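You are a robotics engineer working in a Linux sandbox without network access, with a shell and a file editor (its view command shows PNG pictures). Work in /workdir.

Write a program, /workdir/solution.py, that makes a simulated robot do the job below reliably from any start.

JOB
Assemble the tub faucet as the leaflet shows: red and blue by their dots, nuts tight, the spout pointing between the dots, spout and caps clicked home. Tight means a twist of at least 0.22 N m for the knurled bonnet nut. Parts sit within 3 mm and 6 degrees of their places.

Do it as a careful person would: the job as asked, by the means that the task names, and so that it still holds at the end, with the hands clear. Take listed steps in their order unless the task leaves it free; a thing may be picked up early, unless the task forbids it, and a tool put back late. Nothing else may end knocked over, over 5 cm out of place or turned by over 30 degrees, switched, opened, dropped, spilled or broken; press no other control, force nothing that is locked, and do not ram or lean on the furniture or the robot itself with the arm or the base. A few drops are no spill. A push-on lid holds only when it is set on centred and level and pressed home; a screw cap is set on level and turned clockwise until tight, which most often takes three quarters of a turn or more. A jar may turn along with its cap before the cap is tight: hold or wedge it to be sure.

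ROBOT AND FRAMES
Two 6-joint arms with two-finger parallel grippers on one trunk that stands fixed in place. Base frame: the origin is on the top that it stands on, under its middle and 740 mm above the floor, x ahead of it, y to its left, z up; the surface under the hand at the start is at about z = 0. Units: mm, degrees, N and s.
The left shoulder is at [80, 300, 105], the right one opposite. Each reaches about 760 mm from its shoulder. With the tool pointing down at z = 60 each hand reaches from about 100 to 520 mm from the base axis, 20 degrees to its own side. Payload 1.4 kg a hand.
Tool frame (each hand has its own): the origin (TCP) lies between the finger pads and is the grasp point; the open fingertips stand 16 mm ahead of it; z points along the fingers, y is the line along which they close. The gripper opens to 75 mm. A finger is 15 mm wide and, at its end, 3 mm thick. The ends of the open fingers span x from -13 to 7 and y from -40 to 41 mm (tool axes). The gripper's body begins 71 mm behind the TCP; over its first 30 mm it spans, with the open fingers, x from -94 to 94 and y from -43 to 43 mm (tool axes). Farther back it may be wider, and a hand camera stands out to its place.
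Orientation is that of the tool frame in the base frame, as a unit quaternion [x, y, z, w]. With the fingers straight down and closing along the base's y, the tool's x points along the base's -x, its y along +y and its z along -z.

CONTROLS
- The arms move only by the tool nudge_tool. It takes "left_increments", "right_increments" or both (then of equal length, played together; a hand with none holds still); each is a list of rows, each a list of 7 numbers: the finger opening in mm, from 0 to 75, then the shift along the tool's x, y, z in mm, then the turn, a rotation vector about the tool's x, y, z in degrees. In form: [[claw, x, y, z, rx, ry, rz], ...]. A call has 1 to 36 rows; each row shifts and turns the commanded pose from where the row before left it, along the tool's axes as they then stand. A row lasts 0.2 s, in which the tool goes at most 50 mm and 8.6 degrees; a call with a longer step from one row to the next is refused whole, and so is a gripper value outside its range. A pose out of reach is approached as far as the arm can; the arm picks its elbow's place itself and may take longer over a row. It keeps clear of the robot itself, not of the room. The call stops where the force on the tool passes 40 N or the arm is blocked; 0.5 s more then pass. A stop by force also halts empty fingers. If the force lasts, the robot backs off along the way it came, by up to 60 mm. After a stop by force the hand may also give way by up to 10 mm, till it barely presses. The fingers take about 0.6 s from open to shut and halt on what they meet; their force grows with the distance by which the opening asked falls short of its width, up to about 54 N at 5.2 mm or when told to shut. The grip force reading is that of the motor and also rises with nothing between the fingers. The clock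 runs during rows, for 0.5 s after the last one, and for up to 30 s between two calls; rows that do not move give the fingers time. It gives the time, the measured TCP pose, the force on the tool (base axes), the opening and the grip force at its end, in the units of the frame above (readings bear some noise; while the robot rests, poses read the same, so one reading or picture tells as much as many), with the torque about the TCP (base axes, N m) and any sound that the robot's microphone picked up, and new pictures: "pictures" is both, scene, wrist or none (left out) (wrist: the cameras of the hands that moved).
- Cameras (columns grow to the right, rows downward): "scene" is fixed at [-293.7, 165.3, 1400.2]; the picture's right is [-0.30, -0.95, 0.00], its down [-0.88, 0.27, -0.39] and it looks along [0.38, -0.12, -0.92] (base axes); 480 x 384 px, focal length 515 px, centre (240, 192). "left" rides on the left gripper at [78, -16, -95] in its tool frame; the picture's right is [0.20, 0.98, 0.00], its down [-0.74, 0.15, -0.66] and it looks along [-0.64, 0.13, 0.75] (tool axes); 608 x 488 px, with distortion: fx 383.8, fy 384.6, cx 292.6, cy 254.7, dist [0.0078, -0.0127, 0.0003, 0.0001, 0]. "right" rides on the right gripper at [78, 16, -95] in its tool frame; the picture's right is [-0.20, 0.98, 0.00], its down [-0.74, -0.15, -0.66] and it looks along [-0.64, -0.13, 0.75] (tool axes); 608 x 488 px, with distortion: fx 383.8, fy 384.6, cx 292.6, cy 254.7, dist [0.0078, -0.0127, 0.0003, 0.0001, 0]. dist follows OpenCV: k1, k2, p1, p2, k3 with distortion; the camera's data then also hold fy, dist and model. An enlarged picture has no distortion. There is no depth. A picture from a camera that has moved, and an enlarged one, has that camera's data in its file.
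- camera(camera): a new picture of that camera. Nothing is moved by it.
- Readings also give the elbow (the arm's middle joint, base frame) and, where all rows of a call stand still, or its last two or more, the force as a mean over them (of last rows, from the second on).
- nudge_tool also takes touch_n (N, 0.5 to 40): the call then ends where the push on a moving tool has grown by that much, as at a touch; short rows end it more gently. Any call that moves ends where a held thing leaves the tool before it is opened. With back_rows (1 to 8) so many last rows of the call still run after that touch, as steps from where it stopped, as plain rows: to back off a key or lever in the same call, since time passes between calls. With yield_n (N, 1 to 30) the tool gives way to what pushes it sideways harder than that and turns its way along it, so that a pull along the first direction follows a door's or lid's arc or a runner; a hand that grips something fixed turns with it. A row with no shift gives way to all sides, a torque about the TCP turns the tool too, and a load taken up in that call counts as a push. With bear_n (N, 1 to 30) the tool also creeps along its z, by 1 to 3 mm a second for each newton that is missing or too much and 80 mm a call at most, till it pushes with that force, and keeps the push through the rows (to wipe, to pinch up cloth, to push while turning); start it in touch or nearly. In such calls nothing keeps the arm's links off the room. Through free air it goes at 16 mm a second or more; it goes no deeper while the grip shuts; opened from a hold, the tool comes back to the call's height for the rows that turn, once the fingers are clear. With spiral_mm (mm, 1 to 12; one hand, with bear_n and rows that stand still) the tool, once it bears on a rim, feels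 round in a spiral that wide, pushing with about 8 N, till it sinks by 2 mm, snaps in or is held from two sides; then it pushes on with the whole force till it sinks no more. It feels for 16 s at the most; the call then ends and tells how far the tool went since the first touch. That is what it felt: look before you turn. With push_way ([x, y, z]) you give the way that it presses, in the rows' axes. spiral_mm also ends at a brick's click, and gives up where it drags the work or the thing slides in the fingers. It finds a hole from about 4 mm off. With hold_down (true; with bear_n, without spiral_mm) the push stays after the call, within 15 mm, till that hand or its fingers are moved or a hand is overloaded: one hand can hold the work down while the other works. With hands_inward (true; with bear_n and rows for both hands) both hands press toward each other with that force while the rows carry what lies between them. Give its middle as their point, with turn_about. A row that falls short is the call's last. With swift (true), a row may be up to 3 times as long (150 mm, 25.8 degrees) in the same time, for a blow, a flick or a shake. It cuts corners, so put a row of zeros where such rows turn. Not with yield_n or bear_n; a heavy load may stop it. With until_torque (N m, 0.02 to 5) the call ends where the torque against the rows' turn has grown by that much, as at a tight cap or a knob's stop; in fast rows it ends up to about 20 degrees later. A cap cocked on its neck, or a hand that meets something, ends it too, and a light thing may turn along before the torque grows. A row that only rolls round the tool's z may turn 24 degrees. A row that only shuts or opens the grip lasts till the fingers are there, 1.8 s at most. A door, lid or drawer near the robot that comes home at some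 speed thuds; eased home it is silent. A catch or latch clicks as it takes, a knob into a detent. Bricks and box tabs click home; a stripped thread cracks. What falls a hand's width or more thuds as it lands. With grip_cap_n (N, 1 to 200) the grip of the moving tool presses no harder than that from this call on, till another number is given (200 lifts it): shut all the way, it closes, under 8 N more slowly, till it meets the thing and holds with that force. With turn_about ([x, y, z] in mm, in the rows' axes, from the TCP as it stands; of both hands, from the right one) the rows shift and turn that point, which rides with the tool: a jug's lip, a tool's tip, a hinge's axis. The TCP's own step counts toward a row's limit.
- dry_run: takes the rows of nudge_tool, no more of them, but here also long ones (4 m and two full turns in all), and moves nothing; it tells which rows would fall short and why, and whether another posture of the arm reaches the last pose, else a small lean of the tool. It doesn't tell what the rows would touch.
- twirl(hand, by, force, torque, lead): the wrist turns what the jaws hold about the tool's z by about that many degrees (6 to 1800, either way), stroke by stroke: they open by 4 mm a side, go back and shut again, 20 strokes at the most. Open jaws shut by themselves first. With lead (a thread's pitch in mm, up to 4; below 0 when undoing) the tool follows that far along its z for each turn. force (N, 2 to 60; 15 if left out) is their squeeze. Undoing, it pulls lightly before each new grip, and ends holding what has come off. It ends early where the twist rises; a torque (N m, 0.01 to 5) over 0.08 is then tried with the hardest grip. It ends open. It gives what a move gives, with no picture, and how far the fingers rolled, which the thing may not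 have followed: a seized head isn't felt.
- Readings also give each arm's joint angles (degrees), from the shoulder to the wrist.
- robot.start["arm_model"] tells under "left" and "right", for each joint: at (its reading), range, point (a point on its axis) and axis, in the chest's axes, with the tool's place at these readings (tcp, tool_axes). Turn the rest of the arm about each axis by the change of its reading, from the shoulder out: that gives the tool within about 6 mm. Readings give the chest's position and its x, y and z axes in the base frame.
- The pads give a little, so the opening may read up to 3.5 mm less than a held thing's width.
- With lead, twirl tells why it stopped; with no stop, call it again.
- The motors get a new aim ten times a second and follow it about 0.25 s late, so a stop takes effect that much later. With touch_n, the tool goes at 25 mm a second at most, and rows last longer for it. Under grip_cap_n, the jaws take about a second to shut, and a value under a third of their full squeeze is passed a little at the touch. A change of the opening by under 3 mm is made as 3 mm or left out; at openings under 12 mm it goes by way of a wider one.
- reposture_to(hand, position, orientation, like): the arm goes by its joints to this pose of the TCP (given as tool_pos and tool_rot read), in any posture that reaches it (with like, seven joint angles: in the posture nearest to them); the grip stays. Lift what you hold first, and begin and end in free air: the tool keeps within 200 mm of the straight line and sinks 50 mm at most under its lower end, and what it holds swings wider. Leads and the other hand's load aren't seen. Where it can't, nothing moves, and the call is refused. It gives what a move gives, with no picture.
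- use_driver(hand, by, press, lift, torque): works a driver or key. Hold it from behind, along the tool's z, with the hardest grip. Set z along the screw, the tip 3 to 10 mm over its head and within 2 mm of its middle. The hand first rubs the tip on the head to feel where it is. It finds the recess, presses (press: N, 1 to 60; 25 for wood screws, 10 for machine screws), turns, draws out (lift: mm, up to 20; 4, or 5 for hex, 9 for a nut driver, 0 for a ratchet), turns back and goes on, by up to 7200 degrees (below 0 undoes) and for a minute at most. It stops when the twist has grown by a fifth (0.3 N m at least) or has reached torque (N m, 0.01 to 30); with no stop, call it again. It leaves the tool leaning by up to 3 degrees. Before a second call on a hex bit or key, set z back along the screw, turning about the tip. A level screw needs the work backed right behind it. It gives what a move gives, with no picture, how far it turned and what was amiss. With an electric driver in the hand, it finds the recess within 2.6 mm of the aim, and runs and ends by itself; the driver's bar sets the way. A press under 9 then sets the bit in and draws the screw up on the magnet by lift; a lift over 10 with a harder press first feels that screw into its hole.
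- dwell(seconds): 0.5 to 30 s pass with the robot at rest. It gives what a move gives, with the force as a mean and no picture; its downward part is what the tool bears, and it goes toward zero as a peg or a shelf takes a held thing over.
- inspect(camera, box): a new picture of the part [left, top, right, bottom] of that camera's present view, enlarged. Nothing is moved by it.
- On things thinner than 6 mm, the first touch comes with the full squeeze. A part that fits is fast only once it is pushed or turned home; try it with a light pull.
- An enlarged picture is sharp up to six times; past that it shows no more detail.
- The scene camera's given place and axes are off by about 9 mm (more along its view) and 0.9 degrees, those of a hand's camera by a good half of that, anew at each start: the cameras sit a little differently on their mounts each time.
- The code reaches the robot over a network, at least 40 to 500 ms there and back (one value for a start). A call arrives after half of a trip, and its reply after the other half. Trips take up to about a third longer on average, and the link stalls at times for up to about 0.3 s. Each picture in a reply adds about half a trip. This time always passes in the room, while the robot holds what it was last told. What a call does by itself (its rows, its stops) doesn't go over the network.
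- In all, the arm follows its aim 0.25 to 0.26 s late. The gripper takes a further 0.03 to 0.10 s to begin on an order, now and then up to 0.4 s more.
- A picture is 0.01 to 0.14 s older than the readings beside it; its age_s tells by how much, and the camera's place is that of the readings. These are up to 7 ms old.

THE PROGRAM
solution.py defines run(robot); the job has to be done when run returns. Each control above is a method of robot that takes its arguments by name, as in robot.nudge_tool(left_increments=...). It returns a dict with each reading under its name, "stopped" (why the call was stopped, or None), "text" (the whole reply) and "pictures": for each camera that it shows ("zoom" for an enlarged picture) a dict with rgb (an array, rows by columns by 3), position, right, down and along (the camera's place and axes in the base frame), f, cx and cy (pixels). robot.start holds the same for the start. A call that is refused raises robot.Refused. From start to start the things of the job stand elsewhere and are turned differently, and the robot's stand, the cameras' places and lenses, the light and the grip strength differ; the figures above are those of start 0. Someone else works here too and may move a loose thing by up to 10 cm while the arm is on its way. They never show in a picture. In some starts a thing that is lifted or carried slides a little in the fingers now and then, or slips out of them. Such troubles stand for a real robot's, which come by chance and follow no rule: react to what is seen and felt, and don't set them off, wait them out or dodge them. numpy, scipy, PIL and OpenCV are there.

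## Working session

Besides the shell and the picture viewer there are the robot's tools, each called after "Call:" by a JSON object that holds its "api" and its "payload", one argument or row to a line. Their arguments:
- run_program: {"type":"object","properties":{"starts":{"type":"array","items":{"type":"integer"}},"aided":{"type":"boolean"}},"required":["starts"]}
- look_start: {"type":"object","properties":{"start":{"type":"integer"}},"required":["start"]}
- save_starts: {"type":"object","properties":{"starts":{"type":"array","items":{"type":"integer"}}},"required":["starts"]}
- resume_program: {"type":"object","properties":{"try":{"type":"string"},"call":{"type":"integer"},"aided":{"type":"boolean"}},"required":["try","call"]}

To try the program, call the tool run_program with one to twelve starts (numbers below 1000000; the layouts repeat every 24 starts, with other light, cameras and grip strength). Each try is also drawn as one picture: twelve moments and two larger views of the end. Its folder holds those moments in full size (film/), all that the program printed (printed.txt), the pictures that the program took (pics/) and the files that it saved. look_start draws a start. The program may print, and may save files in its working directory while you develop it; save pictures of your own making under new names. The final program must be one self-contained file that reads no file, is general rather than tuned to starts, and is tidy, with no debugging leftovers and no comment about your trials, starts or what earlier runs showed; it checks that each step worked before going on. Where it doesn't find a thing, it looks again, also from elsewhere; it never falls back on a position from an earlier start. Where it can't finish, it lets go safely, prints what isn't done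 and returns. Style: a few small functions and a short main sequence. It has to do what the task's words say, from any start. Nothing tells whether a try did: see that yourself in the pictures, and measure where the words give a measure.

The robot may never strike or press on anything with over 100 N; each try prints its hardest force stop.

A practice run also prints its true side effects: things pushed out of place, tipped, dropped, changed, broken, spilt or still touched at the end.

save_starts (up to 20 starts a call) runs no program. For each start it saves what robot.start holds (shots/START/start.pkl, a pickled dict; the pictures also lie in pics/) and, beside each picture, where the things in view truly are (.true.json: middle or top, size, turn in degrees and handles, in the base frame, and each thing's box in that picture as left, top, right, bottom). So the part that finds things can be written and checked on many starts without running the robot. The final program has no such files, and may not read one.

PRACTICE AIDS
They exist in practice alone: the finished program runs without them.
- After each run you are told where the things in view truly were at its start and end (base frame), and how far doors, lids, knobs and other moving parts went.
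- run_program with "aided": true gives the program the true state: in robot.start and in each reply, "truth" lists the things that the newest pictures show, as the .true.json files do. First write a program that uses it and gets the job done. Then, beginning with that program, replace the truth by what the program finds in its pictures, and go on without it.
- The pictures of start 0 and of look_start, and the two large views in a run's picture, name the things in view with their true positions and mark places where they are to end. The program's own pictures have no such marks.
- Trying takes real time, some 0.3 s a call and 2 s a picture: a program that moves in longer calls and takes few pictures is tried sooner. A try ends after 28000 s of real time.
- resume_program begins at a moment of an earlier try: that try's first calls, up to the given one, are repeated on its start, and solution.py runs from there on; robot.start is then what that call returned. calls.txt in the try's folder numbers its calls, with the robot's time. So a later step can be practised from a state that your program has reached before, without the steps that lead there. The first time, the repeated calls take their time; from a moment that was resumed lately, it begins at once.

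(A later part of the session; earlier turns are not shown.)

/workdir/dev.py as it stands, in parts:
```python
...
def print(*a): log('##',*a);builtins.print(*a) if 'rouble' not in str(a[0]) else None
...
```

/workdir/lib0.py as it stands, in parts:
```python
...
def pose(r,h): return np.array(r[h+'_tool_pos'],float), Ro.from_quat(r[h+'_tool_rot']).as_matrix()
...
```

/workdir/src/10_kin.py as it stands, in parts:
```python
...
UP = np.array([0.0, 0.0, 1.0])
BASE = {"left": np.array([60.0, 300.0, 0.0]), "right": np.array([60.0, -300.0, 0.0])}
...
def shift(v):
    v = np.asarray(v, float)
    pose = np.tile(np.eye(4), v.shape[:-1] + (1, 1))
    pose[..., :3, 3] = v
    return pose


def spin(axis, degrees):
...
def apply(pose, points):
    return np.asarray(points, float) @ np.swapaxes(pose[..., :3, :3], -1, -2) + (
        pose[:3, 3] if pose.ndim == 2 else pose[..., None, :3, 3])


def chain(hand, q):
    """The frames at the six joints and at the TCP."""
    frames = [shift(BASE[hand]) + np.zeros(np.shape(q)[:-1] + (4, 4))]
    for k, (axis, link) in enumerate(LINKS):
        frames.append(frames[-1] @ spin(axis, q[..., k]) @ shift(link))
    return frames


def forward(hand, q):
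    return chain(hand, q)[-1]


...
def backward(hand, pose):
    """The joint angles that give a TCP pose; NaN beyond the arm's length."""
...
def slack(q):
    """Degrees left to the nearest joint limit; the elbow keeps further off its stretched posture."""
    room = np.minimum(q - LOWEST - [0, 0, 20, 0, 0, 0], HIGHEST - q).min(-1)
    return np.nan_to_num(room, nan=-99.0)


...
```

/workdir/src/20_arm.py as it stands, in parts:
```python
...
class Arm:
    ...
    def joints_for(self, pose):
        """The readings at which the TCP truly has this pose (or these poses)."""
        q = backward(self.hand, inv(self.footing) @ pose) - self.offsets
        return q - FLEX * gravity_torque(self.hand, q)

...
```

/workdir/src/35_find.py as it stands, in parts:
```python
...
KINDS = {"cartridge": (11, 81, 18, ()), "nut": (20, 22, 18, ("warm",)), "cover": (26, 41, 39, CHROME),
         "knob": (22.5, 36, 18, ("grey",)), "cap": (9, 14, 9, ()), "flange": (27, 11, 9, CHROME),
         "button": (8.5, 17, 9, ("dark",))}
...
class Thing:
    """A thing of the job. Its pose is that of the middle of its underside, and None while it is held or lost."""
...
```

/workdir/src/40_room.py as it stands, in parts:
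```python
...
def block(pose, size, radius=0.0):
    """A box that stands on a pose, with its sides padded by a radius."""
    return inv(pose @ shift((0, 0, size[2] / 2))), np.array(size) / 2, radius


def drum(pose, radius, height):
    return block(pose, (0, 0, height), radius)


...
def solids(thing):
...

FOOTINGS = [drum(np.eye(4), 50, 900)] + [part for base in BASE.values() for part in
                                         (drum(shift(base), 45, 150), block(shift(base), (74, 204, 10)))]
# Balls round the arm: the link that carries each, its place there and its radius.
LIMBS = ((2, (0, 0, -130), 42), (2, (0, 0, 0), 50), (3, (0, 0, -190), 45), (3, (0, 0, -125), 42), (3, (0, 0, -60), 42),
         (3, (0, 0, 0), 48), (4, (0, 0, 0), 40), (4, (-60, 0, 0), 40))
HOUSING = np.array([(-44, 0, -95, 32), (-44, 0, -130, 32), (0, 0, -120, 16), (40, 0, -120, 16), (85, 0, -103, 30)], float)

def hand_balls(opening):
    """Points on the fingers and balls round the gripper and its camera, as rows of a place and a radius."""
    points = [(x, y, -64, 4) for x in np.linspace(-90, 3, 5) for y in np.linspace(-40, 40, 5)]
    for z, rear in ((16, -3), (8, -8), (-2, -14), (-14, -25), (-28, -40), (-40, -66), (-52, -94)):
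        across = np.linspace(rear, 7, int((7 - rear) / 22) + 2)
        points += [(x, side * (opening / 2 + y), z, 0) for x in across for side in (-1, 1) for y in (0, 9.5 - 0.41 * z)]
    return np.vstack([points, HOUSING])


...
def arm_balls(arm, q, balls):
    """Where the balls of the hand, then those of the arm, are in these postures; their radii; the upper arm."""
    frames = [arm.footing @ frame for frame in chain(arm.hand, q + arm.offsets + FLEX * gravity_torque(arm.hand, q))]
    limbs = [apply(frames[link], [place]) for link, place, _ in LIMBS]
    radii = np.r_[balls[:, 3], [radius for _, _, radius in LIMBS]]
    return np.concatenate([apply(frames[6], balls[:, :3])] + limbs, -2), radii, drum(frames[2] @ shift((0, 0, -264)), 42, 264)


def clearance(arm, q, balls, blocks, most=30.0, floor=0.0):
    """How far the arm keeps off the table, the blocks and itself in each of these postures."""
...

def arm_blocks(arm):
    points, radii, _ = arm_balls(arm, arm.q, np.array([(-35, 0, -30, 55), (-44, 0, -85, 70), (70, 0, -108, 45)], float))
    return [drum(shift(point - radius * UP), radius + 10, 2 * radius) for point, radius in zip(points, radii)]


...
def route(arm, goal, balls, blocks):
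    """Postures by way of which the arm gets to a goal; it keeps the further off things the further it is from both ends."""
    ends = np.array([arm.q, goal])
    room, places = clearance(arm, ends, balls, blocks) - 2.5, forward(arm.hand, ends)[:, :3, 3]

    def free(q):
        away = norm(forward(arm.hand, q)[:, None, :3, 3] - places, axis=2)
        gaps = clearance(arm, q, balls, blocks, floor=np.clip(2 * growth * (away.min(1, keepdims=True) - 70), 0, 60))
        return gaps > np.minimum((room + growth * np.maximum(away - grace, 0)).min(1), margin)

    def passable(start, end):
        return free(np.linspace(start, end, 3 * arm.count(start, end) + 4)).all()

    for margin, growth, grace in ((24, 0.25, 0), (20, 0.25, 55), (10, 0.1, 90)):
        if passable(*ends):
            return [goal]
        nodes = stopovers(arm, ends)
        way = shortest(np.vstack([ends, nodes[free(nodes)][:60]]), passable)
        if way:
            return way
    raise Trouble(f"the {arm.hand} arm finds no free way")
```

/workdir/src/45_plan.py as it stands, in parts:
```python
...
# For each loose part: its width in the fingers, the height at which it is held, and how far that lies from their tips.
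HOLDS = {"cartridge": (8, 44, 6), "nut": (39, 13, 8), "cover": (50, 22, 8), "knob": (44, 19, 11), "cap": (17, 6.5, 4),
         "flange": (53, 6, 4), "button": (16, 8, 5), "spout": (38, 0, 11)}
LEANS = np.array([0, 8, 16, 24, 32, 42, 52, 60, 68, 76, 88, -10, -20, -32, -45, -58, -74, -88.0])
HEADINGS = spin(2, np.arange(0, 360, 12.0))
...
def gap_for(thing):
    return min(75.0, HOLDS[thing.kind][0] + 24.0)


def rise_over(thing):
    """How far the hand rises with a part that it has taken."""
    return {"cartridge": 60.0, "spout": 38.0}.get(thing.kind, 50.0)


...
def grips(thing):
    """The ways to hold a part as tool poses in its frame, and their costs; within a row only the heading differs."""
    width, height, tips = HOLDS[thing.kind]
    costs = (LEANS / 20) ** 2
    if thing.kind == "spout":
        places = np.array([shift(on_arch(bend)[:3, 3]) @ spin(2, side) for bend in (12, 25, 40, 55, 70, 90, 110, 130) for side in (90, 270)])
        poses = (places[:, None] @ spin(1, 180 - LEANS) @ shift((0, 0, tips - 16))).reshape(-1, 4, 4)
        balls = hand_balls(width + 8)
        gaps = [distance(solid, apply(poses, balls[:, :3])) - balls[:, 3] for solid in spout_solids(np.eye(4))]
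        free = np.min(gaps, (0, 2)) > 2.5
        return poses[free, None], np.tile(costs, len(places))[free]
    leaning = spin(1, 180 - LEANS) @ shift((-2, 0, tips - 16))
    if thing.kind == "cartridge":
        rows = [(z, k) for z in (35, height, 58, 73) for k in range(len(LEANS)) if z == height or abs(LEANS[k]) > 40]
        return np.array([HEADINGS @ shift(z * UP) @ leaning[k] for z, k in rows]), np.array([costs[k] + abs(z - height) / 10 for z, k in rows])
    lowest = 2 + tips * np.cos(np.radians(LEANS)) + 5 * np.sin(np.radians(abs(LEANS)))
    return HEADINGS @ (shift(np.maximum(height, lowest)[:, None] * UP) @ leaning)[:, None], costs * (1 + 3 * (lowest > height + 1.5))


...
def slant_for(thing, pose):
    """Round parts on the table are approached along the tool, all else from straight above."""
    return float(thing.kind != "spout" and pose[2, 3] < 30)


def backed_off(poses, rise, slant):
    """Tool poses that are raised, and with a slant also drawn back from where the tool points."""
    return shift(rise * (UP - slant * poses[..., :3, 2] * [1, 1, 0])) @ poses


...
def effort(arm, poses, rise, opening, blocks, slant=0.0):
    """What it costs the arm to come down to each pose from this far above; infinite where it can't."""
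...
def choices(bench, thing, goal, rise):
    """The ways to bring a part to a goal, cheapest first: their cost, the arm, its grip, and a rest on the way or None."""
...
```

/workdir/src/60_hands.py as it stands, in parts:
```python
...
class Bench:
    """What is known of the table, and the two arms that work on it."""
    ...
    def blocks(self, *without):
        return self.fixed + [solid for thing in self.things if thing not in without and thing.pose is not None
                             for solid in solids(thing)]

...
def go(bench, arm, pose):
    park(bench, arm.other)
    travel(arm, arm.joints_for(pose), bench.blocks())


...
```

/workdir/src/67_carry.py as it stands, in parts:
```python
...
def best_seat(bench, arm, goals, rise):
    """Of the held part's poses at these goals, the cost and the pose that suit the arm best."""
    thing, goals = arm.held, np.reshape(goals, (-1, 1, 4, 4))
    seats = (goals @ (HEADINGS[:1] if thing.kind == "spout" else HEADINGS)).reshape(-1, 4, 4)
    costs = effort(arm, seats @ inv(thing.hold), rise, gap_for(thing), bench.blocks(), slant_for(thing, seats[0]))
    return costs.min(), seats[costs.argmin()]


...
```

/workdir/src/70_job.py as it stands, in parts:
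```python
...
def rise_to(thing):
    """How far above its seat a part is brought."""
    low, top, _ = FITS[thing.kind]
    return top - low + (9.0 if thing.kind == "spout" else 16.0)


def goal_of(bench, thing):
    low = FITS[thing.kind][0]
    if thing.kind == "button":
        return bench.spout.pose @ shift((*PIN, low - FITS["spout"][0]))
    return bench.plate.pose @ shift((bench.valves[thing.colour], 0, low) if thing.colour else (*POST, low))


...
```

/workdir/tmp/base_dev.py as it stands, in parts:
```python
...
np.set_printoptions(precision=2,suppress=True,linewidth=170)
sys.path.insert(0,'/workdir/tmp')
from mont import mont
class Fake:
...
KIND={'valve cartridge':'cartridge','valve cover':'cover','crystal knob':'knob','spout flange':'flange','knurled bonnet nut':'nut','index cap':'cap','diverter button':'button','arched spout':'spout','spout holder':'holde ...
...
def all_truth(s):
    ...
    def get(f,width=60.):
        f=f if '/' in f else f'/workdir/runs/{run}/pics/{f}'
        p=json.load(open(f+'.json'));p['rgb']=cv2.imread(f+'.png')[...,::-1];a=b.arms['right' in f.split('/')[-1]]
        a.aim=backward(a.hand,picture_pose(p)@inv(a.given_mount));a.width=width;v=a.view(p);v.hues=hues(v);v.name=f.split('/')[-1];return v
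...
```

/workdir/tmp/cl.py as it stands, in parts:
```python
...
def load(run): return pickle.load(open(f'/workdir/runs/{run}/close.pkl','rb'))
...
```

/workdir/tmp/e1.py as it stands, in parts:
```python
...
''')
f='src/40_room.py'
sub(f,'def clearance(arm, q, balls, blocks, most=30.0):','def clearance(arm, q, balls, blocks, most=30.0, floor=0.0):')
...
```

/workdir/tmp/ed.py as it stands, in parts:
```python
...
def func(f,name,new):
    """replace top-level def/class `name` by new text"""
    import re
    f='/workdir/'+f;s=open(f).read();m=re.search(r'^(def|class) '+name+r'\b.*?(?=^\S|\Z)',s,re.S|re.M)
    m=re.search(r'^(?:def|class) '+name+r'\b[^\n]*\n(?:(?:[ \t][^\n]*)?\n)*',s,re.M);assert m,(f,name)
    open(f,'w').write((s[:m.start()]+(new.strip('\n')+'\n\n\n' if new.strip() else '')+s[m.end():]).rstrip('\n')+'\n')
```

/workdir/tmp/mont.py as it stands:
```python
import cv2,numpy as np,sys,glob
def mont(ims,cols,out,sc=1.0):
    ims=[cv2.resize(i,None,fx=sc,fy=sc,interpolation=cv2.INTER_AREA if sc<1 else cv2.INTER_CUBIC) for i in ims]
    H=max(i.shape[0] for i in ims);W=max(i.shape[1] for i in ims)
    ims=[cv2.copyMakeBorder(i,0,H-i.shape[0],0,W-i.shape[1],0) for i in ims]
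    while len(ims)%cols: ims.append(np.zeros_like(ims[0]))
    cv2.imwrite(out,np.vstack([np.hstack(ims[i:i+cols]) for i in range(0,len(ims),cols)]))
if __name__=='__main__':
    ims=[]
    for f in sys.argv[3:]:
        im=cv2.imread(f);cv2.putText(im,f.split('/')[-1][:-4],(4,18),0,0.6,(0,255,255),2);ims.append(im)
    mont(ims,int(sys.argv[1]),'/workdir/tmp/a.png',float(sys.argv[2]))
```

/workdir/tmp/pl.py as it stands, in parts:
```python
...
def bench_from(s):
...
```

```bash
cd /workdir
python3 - <<'EOF'
import sys;sys.path.insert(0,'/workdir/tmp');from ed import *
sub('src/40_room.py','''def arm_blocks(arm):''','''def elbow_room(arm, q, opening):
    """How far the hand keeps off the places round the robot itself where it refuses to go."""
    frames, side = chain(arm.hand, q), np.sign(BASE[arm.hand][1])
    half = np.array([(-2, opening / 2 + 14, 5, 11), (-75, 45, -62, 25), (-12, 38, -57, 32)])
    balls = np.vstack([half, half * [1, -1, 1, 1], (84, -18 * side, -108, 21)])
    points, gaps = apply(frames[6], balls[:, :3]), []
    shoulder, elbow = frames[1][:, None, :3, 3], frames[2][:, None, :3, 3]
    for a, b, radius in GUARDED + [(shoulder, shoulder + UP, 48), (shoulder, elbow, 35)]:
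        share = np.clip(((points - a) * (b - a)).sum(-1) / ((b - a) ** 2).sum(-1), 0, 1)
        gaps.append(norm(points - a - share[..., None] * (b - a), axis=-1) - radius - balls[:, 3])
    return np.min(gaps, (0, 2))


def arm_blocks(arm):''')
sub('src/40_room.py','''# Balls round the arm:''','''# Rods round the trunk and the arms' feet, each given by its two ends and its radius.
GUARDED = [(np.zeros(3), 22 * UP, 56), (np.array([49, 0, 0]), np.array([-133, 0, 400]), 17)] + [
    rod for base in BASE.values() for rod in ((base + (7, -81, 40), base + (7, 81, 40), 34), (base, base + 139 * UP, 44))]
# Balls round the arm:''')
EOF
cat > tmp/nb.py <<'EOF'
exec(open('/workdir/tmp/base_dev.py').read())
b=Bench(Fake(pickle.load(open('/workdir/shots/0/start.pkl','rb'))))
seen=set()
for s in range(24):
  for t in all_truth(s):
    k=KIND.get(t['name']);p=np.array(t['centre'])*[1,1,0]
    if k in KINDS and min(norm(p-c) for c in(*BASE.values(),0))<135:
        th=Thing(k,'red');th.pose=shift(p);poses,costs=grips(th);poses=poses[costs<9];poses=np.concatenate([poses,spin(2,6)@poses],1).reshape(-1,4,4);line=f'{s} {k} {p[:2]} '
        for extra in(24,14):
          for roll in(0,8,16,24):
            P=np.concatenate([th.pose@poses@shift((0,0,-roll/4*(k!='cartridge')))@shift((0,0,8))@spin(0,r)@shift((0,0,-8)) for r in(roll,-roll)]);g=[]
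            for a in b.arms:
                q=backward(a.hand,np.array([P,backed_off(P,25,1),backed_off(P,45,1)]));ok=slack(q).min(0)>1
                if ok.any(): g.append(elbow_room(a,q[:,ok].reshape(-1,6),HOLDS[k][0]+extra).reshape(3,-1).min(0).max())
            line+=f'{max(g,default=-99):.0f} '
          line+='| '
        print(line)
EOF
python3 tmp/nb.py
```

```text
0 cartridge [159. 250.] 41 41 43 45 | 44 43 45 47 | 
0 cartridge [109. 396.] 9 13 13 13 | 8 11 11 11 | 
0 cover [ 182. -271.] 47 53 60 62 | 49 54 61 62 | 
0 knob [ 148. -399.] 31 39 44 48 | 31 39 44 48 | 
2 cartridge [ 89. 419.] 8 12 13 13 | 8 10 10 11 | 
2 cover [  40. -101.] 23 24 27 31 | 24 24 27 31 | 
3 button [58. 95.] 26 30 33 38 | 29 31 35 38 | 
3 nut [ 157. -241.] 41 46 52 57 | 41 46 53 56 | 
4 knob [  44. -127.] 25 27 26 29 | 25 27 26 29 | 
5 knob [ 141. -231.] 33 38 41 41 | 33 38 40 41 | 
5 button [150. 257.] 33 40 42 49 | 34 40 43 49 | 
6 knob [88. 92.] 39 43 49 51 | 41 43 50 51 | 
6 button [173. 308.] 44 48 51 57 | 44 51 54 57 | 
9 cover [ 131. -205.] 39 41 42 43 | 37 40 40 41 | 
9 flange [108. -61.] 60 64 67 68 | 59 64 67 66 | 
10 cover [ 136. -193.] 48 50 51 52 | 46 48 49 50 | 
10 flange [121. -41.] 67 70 72 72 | 66 69 70 71 | 
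11 knob [ 139. -220.] 38 41 41 43 | 38 40 39 41 | 
11 button [149. 350.] 25 23 28 35 | 27 25 29 37 | 
17 cap [ 175. -366.] 38 43 49 58 | 38 45 49 58 | 
18 nut [ 155. -319.] 25 29 30 35 | 25 31 32 36 | 
20 nut [ 180. -334.] 41 45 50 52 | 43 47 52 53 | 
22 button [192. 279.] 67 72 74 80 | 70 75 77 82 | 
23 cap [102.  22.] 43 44 45 48 | 42 44 45 46 | 
```

```bash
cd /workdir && cat >> tmp/base_dev.py <<'EOF'
def state_of(run,start,tag):
    b=Bench(Fake(pickle.load(open('/workdir/shots/0/start.pkl','rb'))))
    n,b.calibration.guess,A,T,D,H=pickle.load(open(f'/workdir/runs/{run}_start{start}/{tag}.pkl','rb'));vars(b).update(D)
    for o,d in zip(b.arms+b.things,A+T): vars(o).update(d)
    for a,h in zip(b.arms,H): a.held=None if h is None else b.things[h]
    return b
def lean_of(g): return round(float(np.degrees(np.arctan2(-g[2,0],-g[2,2]))))
EOF
cat > tmp/d1.py <<'EOF'
exec(open('/workdir/tmp/base_dev.py').read())
b=state_of('024',5,'put_on_spout');th=b.parts[-1];print(th.pose[:3,3]);poses,costs=grips(th);a=b.arms[0];P=(th.pose@poses).reshape(-1,4,4)
q=a.joints_for(np.array([backed_off(P,up,1) for up in(0,8,29,50)]));ok=np.flatnonzero(slack(q).min(0)>.5)
g=elbow_room(a,q[:,ok].reshape(-1,6),40).reshape(4,-1).min(0);names=[f'fixed{i}' for i in range(len(b.fixed))]+[t.name for t in b.things if t.pose is not None for s in solids(t)]
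for k in ok[np.argsort(-g)[:14]]:
    c=[(round(clearance(a,q[:,k],hand_balls(40),[s],60,-99).min()),n) for s,n in zip(b.blocks(),names)]
    print(lean_of(P[k]),q[0,k].round(),round(elbow_room(a,q[:,k],40).min()),'self',clearance(a,q[:,k],hand_balls(40),[],60,-99).min().round(),sorted(c)[:3])
for run,s in(('024',9),('024',20)):
    b=state_of(run,s,'retire');a=[a for a in b.arms if a.held][0];th=a.held;print(inv(th.hold).round(2))
    seats=goal_of(b,th)@HEADINGS@inv(th.hold);q=a.joints_for(seats);ok=slack(q)>.5;names=[f'fixed{i}' for i in range(len(b.fixed))]+[t.name for t in b.things if t.pose is not None for s in solids(t)]
    print(ok.sum(),[sorted((round(clearance(a,x[None],hand_balls(41),[s],60,-99).min(),1),n) for s,n in zip(b.blocks(),names))[0] for x in q[ok][:3]])
EOF
python3 tmp/d1.py
```

```text
[149.95 259.03   1.2 ]
-45 [ -3.  22. 131.  68.   8. -10.] 25 self -6.0 [(-37, 'red cover'), (-37, 'red knob'), (-34, 'red cap')]
-32 [  2.   6. 139.  62.   8. -17.] 24 self -7.0 [(-56, 'red knob'), (-37, 'red cartridge'), (-34, 'red cap')]
-45 [-11.  24. 129.  69.   5.  -7.] 22 self -8.0 [(-25, 'plate'), (-9, 'red knob'), (-8, 'blue cap')]
-45 [  5.  21. 134.  66.  11. -13.] 22 self -4.0 [(-48, 'red cover'), (-40, 'red nut'), (-37, 'plate')]
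-32 [ -5.   8. 137.  63.   6. -13.] 20 self -13.0 [(-34, 'red knob'), (-21, 'red cover'), (-19, 'red cap')]
-45 [-19.  25. 128.  70.   2.  -3.] 19 self -9.0 [(-39, 'spout'), (-36, 'flange'), (-33, 'spout')]
-58 [  6.  35. 128.  71.  12.  -9.] 18 self 0.0 [(-63, 'plate'), (-41, 'red cover'), (-35, 'red nut')]
-45 [-27.  25. 127.  70.  -1.  -0.] 16 self -10.0 [(-44, 'spout'), (-41, 'spout'), (-36, 'flange')]
-32 [ 10.   3. 142.  61.  11. -21.] 16 self -1.0 [(-22, 'red knob'), (-15, 'red cover'), (-9, 'red nut')]
-20 [ -1.  -8. 144.  59.   6. -22.] 14 self -7.0 [(-20, 'red cap'), (-20, 'red knob'), (-13, 'red cartridge')]
-32 [-13.   9. 135.  64.   4.  -9.] 14 self -18.0 [(-18, 'blue cap'), (-18, 'blue cartridge'), (-18, 'blue cartridge')]
-45 [-35.  25. 127.  70.  -4.   3.] 14 self -10.0 [(-25, 'plate'), (-18, 'spout'), (-14, 'blue cover')]
-45 [ 13.  18. 137.  65.  13. -16.] 13 self -2.0 [(-23, 'plate'), (-15, 'red cover'), (-9, 'red nut')]
-45 [-42.  24. 128.  70.  -7.   6.] 11 self -9.0 [(-52, 'blue knob'), (-38, 'blue cartridge'), (-37, 'blue cover')]
[[-0.3   0.95  0.07  0.45]
 [ 0.92  0.31 -0.24  0.37]
 [-0.25 -0.01 -0.97 16.93]
 [ 0.    0.    0.    1.  ]]
15 [(np.float64(-0.5), 'red knob'), (np.float64(-0.5), 'red knob'), (np.float64(-0.5), 'red knob')]
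[[-0.8   0.59  0.11  0.68]
 [ 0.59  0.81 -0.07  0.37]
 [-0.13  0.01 -0.99 17.03]
 [ 0.    0.    0.    1.  ]]
20 [(np.float64(0.1), 'blue knob'), (np.float64(0.1), 'blue knob'), (np.float64(0.1), 'blue knob')]
```

```bash
cd /workdir && grep -n "hand_balls\|crowding" src/*.py | cut -c1-170; cat tmp/ed.py; cat tmp/pf.py
```

```text
src/40_room.py:47:def hand_balls(opening):
src/45_plan.py:31:        balls = hand_balls(width + 8)
src/45_plan.py:59:def crowding(arm, q):
src/45_plan.py:74:        gaps = clearance(arm, q[:, can].reshape(-1, 6), hand_balls(opening), blocks, 14.0).reshape(4, -1)
src/45_plan.py:77:        costs[can] = np.maximum(10 - gap, 0) ** 2 / 3 + np.maximum(8 - room[can], 0) ** 2 / 8 + strain + crowding(arm, q[0, can])
src/50_moves.py:87:    balls = hand_balls(max(arm.opening, arm.width))
src/80_main.py:20:    if rise > 0 and clearance(arm, arm.q[None], hand_balls(arm.opening), bench.blocks(), 40.0)[0] < 35:
def sub(f,a,b):
    f='/workdir/'+f;s=open(f).read();assert s.count(a)==1,(f,a[:60],s.count(a));open(f,'w').write(s.replace(a,b))
def func(f,name,new):
    """replace top-level def/class `name` by new text"""
    import re
    f='/workdir/'+f;s=open(f).read();m=re.search(r'^(def|class) '+name+r'\b.*?(?=^\S|\Z)',s,re.S|re.M)
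    m=re.search(r'^(?:def|class) '+name+r'\b[^\n]*\n(?:(?:[ \t][^\n]*)?\n)*',s,re.M);assert m,(f,name)
    open(f,'w').write((s[:m.start()]+(new.strip('\n')+'\n\n\n' if new.strip() else '')+s[m.end():]).rstrip('\n')+'\n')
exec(open('/workdir/tmp/pl.py').read().split("\nif __name__")[0])
def why(b,t,rise,slant):
    poses,costs=grips(t)
    for arm in b.arms[:1]:
        P=(t.pose@poses).reshape(-1,4,4)
        q=arm.joints_for(np.array([backed_off(P,up,slant) for up in (0,8,(8+rise)/2,rise)]))
        room=slack(q);can=room.min(0)>.5
        print(t.name,t.pose[:3,3],t.pose[:3,2],'reach at grip',(room[0]>.5).sum(),'all',can.sum(),'elbow>2',(np.nan_to_num(q[0,:,2])>2).sum())
        k=np.flatnonzero(room[0]>-15)
        if len(k):
            gaps=clearance(arm,np.nan_to_num(q[:,k]).reshape(-1,6),hand_balls(gap_for(t)),b.blocks(),14.).reshape(4,-1)
            o=np.argsort(-np.minimum(gaps.min(0),room[:,k].min(0)))[:10]
            for i in o:
                g=poses.reshape(-1,4,4)[k[i]];print('  ',g[:3,3],'toolz',P[k[i]][:3,2],q[0,k[i]].round(),room[:,k[i]].round(),gaps[:,i].round(1))
b=bench_from(8);t=max([t for t in b.parts if t.kind=='cartridge'],key=lambda t:t.pose[0,3]);why(b,t,60,1);why(b,b.thing('spout'),38,0)
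b=bench_from(22);t=min([t for t in b.parts if t.kind=='cartridge'],key=lambda t:t.pose[2,2]);why(b,t,60,1)
```

View /workdir/runs/024_start5/film.png

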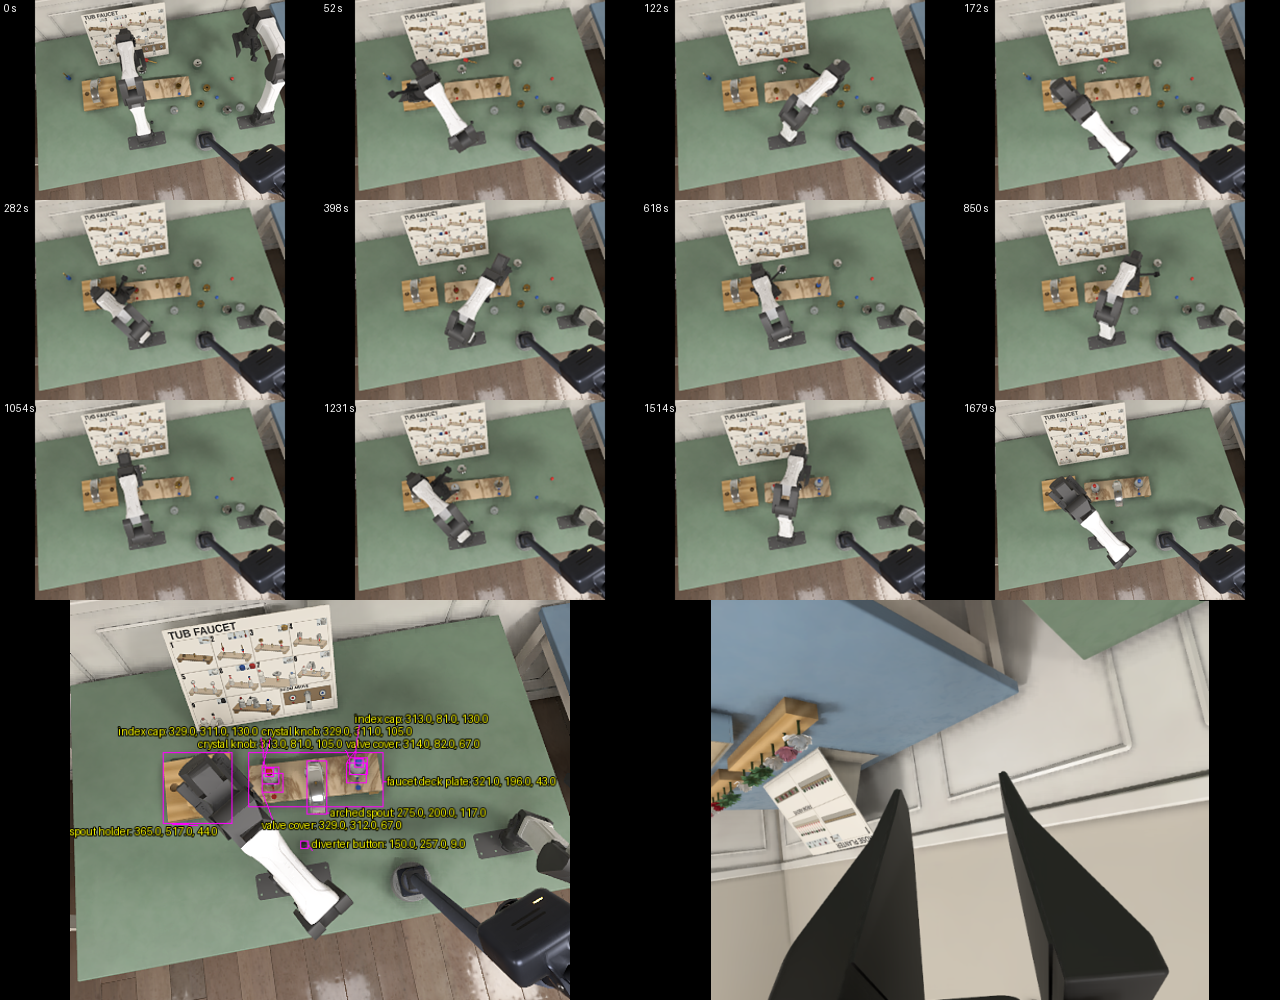

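```bash
cd /workdir && python3 - <<'EOF'
import sys;sys.path.insert(0,'/workdir/tmp');from ed import *
sub('src/40_room.py','''FOOTINGS = [drum(np.eye(4), 50, 900)] + [part for base in BASE.values() for part in
                                         (drum(shift(base), 45, 150), block(shift(base), (74, 204, 10)))]''',
'''FOOTINGS = [drum(np.eye(4), 50, 60), drum(shift((15, 0, 0)) @ spin(1, -18), 25, 900)] + [
    part for base in BASE.values() for part in (drum(shift(base), 42, 140), block(shift(base), (74, 204, 10)))]''')
sub('src/40_room.py',''', (40, 0, -120, 16), (85, 0, -103, 30)], float)''',''', (40, -8, -120, 16), (82, -16, -105, 26)], float)''')
sub('src/40_room.py','def hand_balls(opening):','def hand_balls(hand, opening):')
sub('src/40_room.py','return np.vstack([points, HOUSING])','return np.vstack([points, HOUSING * [1, np.sign(BASE[hand][1]), 1, 1]])')
sub('src/40_room.py','drum(frames[2] @ shift((0, 0, -264)), 42, 264)','drum(frames[2] @ shift((0, 0, -264)), 28, 264)')
sub('src/45_plan.py','hand_balls(width + 8)','hand_balls("left", width + 8)')
func('src/45_plan.py','crowding','')
func('src/45_plan.py','effort','''def effort(arm, poses, rise, opening, blocks, slant=0.0, leeway=0.0):
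    """What it costs the arm to come down to each pose from this far above; infinite where it can't."""
    q = arm.joints_for(np.array([backed_off(poses.reshape(-1, 4, 4), up, slant) for up in (0, 8, (8 + rise) / 2, rise)]))
    room, costs = slack(q).min(0), np.full(q.shape[1], np.inf)
    can = room > 0.5
    for barred in arm.barred:
        can &= abs((q - barred) * [1, 1, 1, 1, 1, 0.4]).max(-1).min(0) > 4
    if can.any():
        gaps = clearance(arm, q[:, can].reshape(-1, 6), hand_balls(arm.hand, opening), blocks, 14.0).reshape(4, -1)
        gap, own = np.minimum(gaps[0] + 8, gaps[1:].min(0)), elbow_room(arm, q[:, can].reshape(-1, 6), opening).reshape(4, -1).min(0)
        strain = np.maximum(45 - q[0, can, 2], 0) / 8 + np.maximum(q[0, can, 2] - 130, 0) / 4 + (q[0, can, 5] / 110) ** 2
        squeeze = np.maximum(10 - gap, 0) ** 2 / 3 + np.maximum(8 - room[can], 0) ** 2 / 8 + np.maximum(22 - own, 0) ** 2 / 16
        costs[can] = np.where((gaps[0] + leeway > 0.3) & (gap + leeway > 1.5) & (own > -8), strain + squeeze, np.inf)
    return costs.reshape(poses.shape[:-2])''')
sub('src/50_moves.py','hand_balls(max(arm.opening, arm.width))','hand_balls(arm.hand, max(arm.opening, arm.width))')
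sub('src/80_main.py','hand_balls(arm.opening)','hand_balls(arm.hand, arm.opening)')
sub('src/67_carry.py','bench.blocks(), slant_for(thing, seats[0]))','bench.blocks(), slant_for(thing, seats[0]), 4.0)')
sub('src/45_plan.py','"cap": (17, 6.5, 4)','"cap": (17, 7.5, 4)')
sub('src/45_plan.py','''        rows = [(z, k) for z in (35, height, 58, 73) for k in range(len(LEANS)) if z == height or abs(LEANS[k]) > 40]''',
'''        rows = [(z, k) for z in (35, height, 58, 73) for k in range(len(LEANS)) if z in (height, 58) or abs(LEANS[k]) > 40]''')
sub('src/40_room.py','''        return gaps > np.minimum((room + growth * np.maximum(away - grace, 0)).min(1), margin)''',
'''        wanted = np.minimum((room + growth * np.maximum(away - grace, 0)).min(1), margin)
        return (gaps > wanted) & (elbow_room(arm, q, arm.opening) > own)''')
sub('src/40_room.py','''forward(arm.hand, ends)[:, :3, 3]

''','''forward(arm.hand, ends)[:, :3, 3]
    own = min(elbow_room(arm, ends, arm.opening).min() - 3, 12)

''')
EOF
sed -i 's/hand_balls(40)/hand_balls(a.hand,40)/g; s/hand_balls(41)/hand_balls(a.hand,41)/g' tmp/d1.py; sed -i 's/hand_balls(gap_for/hand_balls(arm.hand,gap_for/; s/b.thing(.spout.)/b.spout/' tmp/pf.py
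cat > tmp/d2.py <<'EOF'
exec(open('/workdir/tmp/base_dev.py').read())
for run,s,tag,k in(('024',5,'put_on_spout',-1),('024',2,'find_things',0),('024',0,'put_on_red_cartridge',1)):
    b=state_of(run,s,tag);th=b.parts[k];C=choices(b,th,goal_of(b,th),rise_to(th));print(th.name,th.pose[:3,3],len(C))
    for c,a,g,r in C[:6]:
        q=a.joints_for(th.pose@g);print('  ',round(c,1),a.hand,lean_of(g),round(g[2,3]),q.round(),elbow_room(a,q[None],gap_for(th)).round(),r is not None)
EOF
python3 tmp/d2.py; python3 tmp/pf.py
```

```text
button [149.95 259.03   1.2 ] 4
   38.5 left -10 18 [ -6. -20. 148.  58.   2. -28.] [3.] True
   55.6 left -10 18 [-11. -18. 147.  58.   1. -21.] [4.] True
   61.3 left -32 17 [ 26.  -3. 148.  60.  14. -28.] [-3.] False
   65.4 left -20 18 [ 12. -14. 148.  59.   9. -33.] [-5.] False
red cartridge [ 90.87 419.56   1.27] 14
   25.8 left 0 68 [ 59. -23. 135.  71.  -3.  26.] [6.] False
   28.1 left -10 54 [ 55. -11. 134.  71.  -6.  22.] [3.] False
   31.7 left 0 68 [ 56. -24. 136.  72.  -3.  35.] [4.] False
   41.8 left -10 54 [ 51. -13. 135.  71.  -8.  29.] [-2.] False
   42.2 left -10 54 [ 69. -10. 132.  71.  -3.  -0.] [-2.] False
   43.9 left 0 54 [ 56. -23. 139.  68.  -3.  35.] [-3.] False
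blue cartridge [109.47 394.36   0.58] 19
   21.8 left -20 67 [ 39. -11. 134.  73. -11.  26.] [9.] False
   22.1 left -10 68 [ 48. -19. 135.  71.  -6.  24.] [7.] False
   23.4 left -20 53 [ 39. -10. 136.  70. -11.  26.] [5.] False
   24.7 left -10 54 [ 43. -20. 139.  68.  -7.  31.] [4.] False
   25.0 left -10 68 [ 43. -21. 137.  71.  -7.  31.] [5.] False
   28.7 left -20 53 [ 45.  -7. 134.  70.  -9.  20.] [4.] False
red cartridge [776. 401.   0.] [0. 0. 1.] reach at grip 70 all 70 elbow>2 164
   [-0.89 -8.48 78.6 ] toolz [ 0.87  0.33 -0.37] [  5.  65.  39.   8. -15.  -6.] [17. 22. 33. 41.] [10.7 12.2 14.  14. ]
   [ 0.89 -8.48 63.6 ] toolz [ 0.78  0.5  -0.37] [  2.  75.  23.  16. -29. -13.] [ 1. 10. 24. 32.] [ 0.9  8.9 14.  14. ]
   [-0.89 -8.48 63.6 ] toolz [ 0.87  0.33 -0.37] [  5.  66.  42.   4. -15.  -6.] [20. 24. 35. 43.] [ 0.9  4.8 14.  14. ]
   [ 0.96 -9.17 77.36] toolz [ 0.81  0.53 -0.24] [  1.  65.  46.  -6. -31.  -8.] [24. 28. 37. 44.] [-2.8  5.2 14.  14. ]
   [-0.96 -9.17 77.36] toolz [ 0.91  0.35 -0.24] [  4.  61.  56. -13. -16.  -4.] [34. 37. 47. 54.] [-2.8  4.8 14.  14. ]
   [-2.63 -8.11 78.6 ] toolz [ 0.92  0.15 -0.37] [ 8. 63. 44.  4. -1. -0.] [22. 26. 37. 44.] [-4.   3.9 14.  14. ]
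   [-5.7  -6.33 78.6 ] toolz [ 0.9  -0.24 -0.37] [14. 73. 22. 18. 26. 12.] [ 0.  9. 23. 31.] [-4.1  1.  14.  14. ]
   [-4.26 -7.38 78.6 ] toolz [ 0.93 -0.05 -0.37] [11. 65. 40.  7. 13.  5.] [18. 23. 34. 42.] [-4.1  3.9 14.  14. ]
   [ 0.89 -8.48 49.6 ] toolz [ 0.78  0.5  -0.37] [  2.  74.  28.  12. -29. -13.] [ 6. 13. 26. 34.] [-13.1  -5.1  11.4  14. ]
   [-0.89 -8.48 49.6 ] toolz [ 0.87  0.33 -0.37] [  5.  66.  44.   2. -15.  -6.] [22. 26. 37. 45.] [-13.1  -5.1   9.9  14. ]
spout [681.96 437.95  20.  ] [0. 0. 1.] reach at grip 2 all 2 elbow>2 4
   [ -0.   -73.7  103.67] toolz [ 0.64 -0.77 -0.03] [34. 60. 51.  2. 84. 24.] [4. 4. 4. 4.] [11. 11. 11. 11.]
   [ -0.   -97.36  99.5 ] toolz [ 0.64 -0.77 -0.03] [37. 63. 43. 21. 86. 37.] [2. 2. 2. 2.] [12.  12.  12.5 14. ]
blue cartridge [133.15 400.26  11.04] [0.94 0.35 0.  ] reach at grip 270 all 94 elbow>2 1680
   [-9.19  4.09 33.35] toolz [ 0.11 -0.39 -0.91] [  75.   -9.  142.   68.   11. -123.] [-5. -4. -3. -2.] [-2.3  5.7 14.  14. ]
   [-8.03  5.83 60.35] toolz [ 0.17 -0.56 -0.81] [ 59.  17. 120.  69.  25.  45.] [19. 17.  9.  2.] [-5.1  0.9 10.7 14. ]
   [-8.03  5.83 46.35] toolz [ 0.17 -0.56 -0.81] [ 61.  15. 123.  69.  25.  47.] [19. 17.  9.  2.] [-5.1  0.1 14.  14. ]
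   [-8.03  5.83 37.35] toolz [ 0.17 -0.56 -0.81] [ 62.  14. 125.  69.  24.  48.] [19. 16.  9.  2.] [-5.1  1.9 14.  14. ]
   [-8.14  5.92 33.35] toolz [ 0.17 -0.56 -0.81] [  81.    4.  137.   73.   15. -115.] [ 3.  4.  5. -1.] [-5.1  2.9 14.  14. ]
   [-8.14  5.92 42.35] toolz [ 0.17 -0.56 -0.81] [  79.    4.  136.   72.   16. -117.] [ 1.  2.  3. -1.] [-5.1  2.9 14.  14. ]
   [-8.14  5.92 56.35] toolz [ 0.17 -0.56 -0.81] [  75.    6.  134.   72.   18. -120.] [-2. -1.  1. -0.] [-5.1  2.9 14.  14. ]
   [-8.14  5.92 71.35] toolz [ 0.17 -0.56 -0.81] [  72.    7.  132.   71.   19. -123.] [-5. -4. -2. -1.] [-5.1  2.9  9.5 14. ]
   [-8.22  5.97 35.83] toolz [-0.06 -0.63 -0.78] [  71.   10.  129.   79.    8. -122.] [-4. -3. -3. -7.] [-5.9  2.1 14.  14. ]
   [-8.22  5.97 44.83] toolz [-0.06 -0.63 -0.78] [  70.   11.  128.   79.    9. -123.] [-5. -5. -4. -7.] [-5.9  2.1 14.  14. ]
```

```bash
cd /workdir && cat > tmp/d3.py <<'EOF'
exec(open('/workdir/tmp/pl.py').read().split("\nif __name__")[0])
def sample(b,th,roll,gap,n=30000):
    R=np.random.default_rng(0);w,height,tips=HOLDS[th.kind];lean=R.uniform(-100,100,n) if th.kind=='cartridge' else R.uniform(-50,50,n);hd=R.uniform(0,360,n);ro=R.uniform(-roll,roll,n)
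    z=R.uniform(33,74,n) if th.kind=='cartridge' else np.maximum(height,2+tips*np.cos(np.radians(lean))+5*abs(np.sin(np.radians(lean))))+abs(np.sin(np.radians(ro)))*gap/2*.7
    G=spin(2,hd)@shift(z[:,None]*UP)@spin(1,180-lean)@spin(0,ro)@shift((-2,0,tips-16));a=b.arms[0]
    e=effort(a,th.pose@G,rise_over(th),gap,b.blocks(),1.);out=f'roll {roll} gap {gap} n {np.isfinite(e).sum()}: '
    for k in np.argsort(e)[:2]:
        q=a.joints_for(th.pose@G[k]);out+=f'e{e[k]:.0f} lean {lean[k]:.0f} z {z[k]:.0f} ro {ro[k]:.0f} own {elbow_room(a,q[None],gap)[0]:.0f} J6 {q[5]:.0f} | ' if np.isfinite(e[k]) else ''
    print('  ',out)
cases=[]
for run,s,tag,k in(('024',5,'put_on_spout',-1),('024',2,'find_things',0),('024',0,'put_on_red_cartridge',1)):
    b=state_of(run,s,tag);cases.append((b,b.parts[k]))
b=bench_from(22);cases.append((b,min([t for t in b.parts if t.kind=='cartridge'],key=lambda t:t.pose[2,2])))
for b,th in cases:
    print(th.name,th.pose[:3,3])
    for roll,gap in((0,24),(0,13),(20,24),(20,13)): sample(b,th,roll,HOLDS[th.kind][0]+gap)
print([(t.kind,t.pose[:2,3].round()) for t in b.things if t.pose is not None and norm(t.pose[:2,3]-th.pose[:2,3])<300])
EOF
time python3 tmp/d3.py
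```

```text
button [149.95 259.03   1.2 ]
   roll 0 gap 40 n 415: e14 lean -12 z 8 ro 0 own 10 J6 -23 | e15 lean -12 z 8 ro 0 own 10 J6 -23 | 
   roll 0 gap 29 n 438: e16 lean -14 z 8 ro 0 own 11 J6 -23 | e17 lean -12 z 8 ro 0 own 10 J6 -23 | 
   roll 20 gap 40 n 212: e19 lean -13 z 8 ro 1 own 7 J6 -21 | e19 lean -12 z 9 ro 2 own 7 J6 -21 | 
   roll 20 gap 29 n 241: e21 lean -12 z 8 ro -0 own 8 J6 -22 | e22 lean -15 z 9 ro -3 own 15 J6 -24 | 
red cartridge [ 90.87 419.56   1.27]
   roll 0 gap 32 n 392: e15 lean -0 z 67 ro 0 own 12 J6 29 | e16 lean 4 z 64 ro 0 own 9 J6 29 | 
   roll 0 gap 21 n 386: e18 lean -0 z 67 ro 0 own 10 J6 29 | e19 lean 4 z 64 ro 0 own 8 J6 29 | 
   roll 20 gap 32 n 248: e13 lean -0 z 60 ro 8 own 13 J6 30 | e15 lean -0 z 67 ro -2 own 11 J6 27 | 
   roll 20 gap 21 n 195: e20 lean -0 z 67 ro -2 own 9 J6 27 | e22 lean -2 z 67 ro -3 own 9 J6 24 | 
blue cartridge [109.47 394.36   0.58]
   roll 0 gap 32 n 644: e12 lean -14 z 64 ro 0 own 14 J6 26 | e12 lean -12 z 60 ro 0 own 11 J6 26 | 
   roll 0 gap 21 n 676: e15 lean -2 z 73 ro 0 own 11 J6 28 | e15 lean -7 z 71 ro 0 own 12 J6 28 | 
   roll 20 gap 32 n 472: e9 lean -7 z 67 ro 7 own 18 J6 32 | e10 lean -5 z 57 ro 10 own 13 J6 36 | 
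   roll 20 gap 21 n 402: e14 lean 2 z 73 ro 4 own 12 J6 33 | e15 lean -7 z 67 ro 7 own 16 J6 32 | 
blue cartridge [133.15 400.26  11.04]
   roll 0 gap 32 n 0: 
   roll 0 gap 21 n 0: 
   roll 20 gap 32 n 0: 
   roll 20 gap 21 n 0: 
[('cartridge', array([316., 263.])), ('cartridge', array([133., 400.])), ('spout', array([363., 429.])), ('button', array([192., 279.])), ('holder', array([307., 418.]))]
real	2m14.546s
user	1m46.984s
sys	0m27.476s
```

```bash
cd /workdir && cat > tmp/d3.py <<'EOF'
exec(open('/workdir/tmp/pl.py').read().split("\nif __name__")[0])
def sample(b,th,roll,gap,n=12000):
    R=np.random.default_rng(0);w,height,tips=HOLDS[th.kind];lean=R.uniform(50,130,n)*R.choice([-1,1],n);hd=R.uniform(-25,25,n)+R.choice([0,180],n);ro=R.uniform(-roll,roll,n)
    z=R.uniform(33,74,n)
    G=spin(2,hd)@shift(z[:,None]*UP)@spin(1,180-lean)@shift((-2,0,tips-17))@spin(2,ro);a=b.arms[0]
    P=th.pose@G;k=P[:,2,2]<-.3;P,lean,hd,ro,z,G=P[k],lean[k],hd[k],ro[k],z[k],G[k]
    e=effort(a,P,rise_over(th),gap,b.blocks(),1.);out=f'roll {roll} gap {gap} n {np.isfinite(e).sum()}: '
    for k in np.argsort(e)[:3]:
        q=a.joints_for(th.pose@G[k]);out+=f'e{e[k]:.0f} lean {lean[k]:.0f} hd {hd[k]:.0f} z {z[k]:.0f} ro {ro[k]:.0f} own {elbow_room(a,q[None],gap)[0]:.0f} J6 {q[5]:.0f} | ' if np.isfinite(e[k]) else ''
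    print('  ',out)
b=bench_from(22);th=min([t for t in b.parts if t.kind=='cartridge'],key=lambda t:t.pose[2,2]);print(th.pose.round(2),[t for t in all_truth(22) if t['tilt']>45][:1])
for roll,gap in((0,32),(0,20),(20,32),(40,32),(40,20)): sample(b,th,roll,gap)
EOF
time python3 tmp/d3.py; grep -h "plan red cart" runs/024_start5/log.txt
```

```text
[[  0.    -0.35   0.94 133.15]
 [  0.     0.94   0.35 400.26]
 [ -1.     0.     0.    11.04]
 [  0.     0.     0.     1.  ]] [{'name': 'valve cartridge', 'centre': [172.0, 413.0, 11.0], 'size': [22.0, 22.0, 81.0], 'yaw': -74.0, 'tilt': 90, 'foot_top_z': [-2.0, 23.0]}]
   roll 0 gap 32 n 0: 
   roll 0 gap 20 n 24: e28 lean 108 hd -22 z 40 ro 0 own 4 J6 43 | e28 lean 109 hd -21 z 53 ro 0 own 4 J6 40 | e29 lean 107 hd -22 z 39 ro 0 own 4 J6 43 | 
   roll 20 gap 32 n 18: e13 lean -83 hd 166 z 56 ro 20 own 14 J6 -116 | e29 lean -84 hd 163 z 40 ro 19 own 3 J6 -111 | e30 lean -95 hd 165 z 72 ro 17 own 4 J6 -116 | 
   roll 40 gap 32 n 54: e8 lean -85 hd 163 z 69 ro 19 own 18 J6 -116 | e12 lean 111 hd -25 z 59 ro 33 own 15 J6 69 | e15 lean 112 hd -23 z 51 ro 37 own 16 J6 75 | 
   roll 40 gap 20 n 83: e13 lean 85 hd -25 z 40 ro -16 own 33 J6 24 | e19 lean 88 hd -19 z 39 ro -28 own 19 J6 11 | e20 lean 91 hd -20 z 45 ro -28 own 20 J6 12 | 
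 plan red cartridge left lean -45.0 at [523.5 240.7  11.6] relay None
 plan red cartridge left lean 8.0 at [327.6 310.7  58. ] relay None
real	0m18.762s
user	0m16.825s
sys	0m1.787s
```

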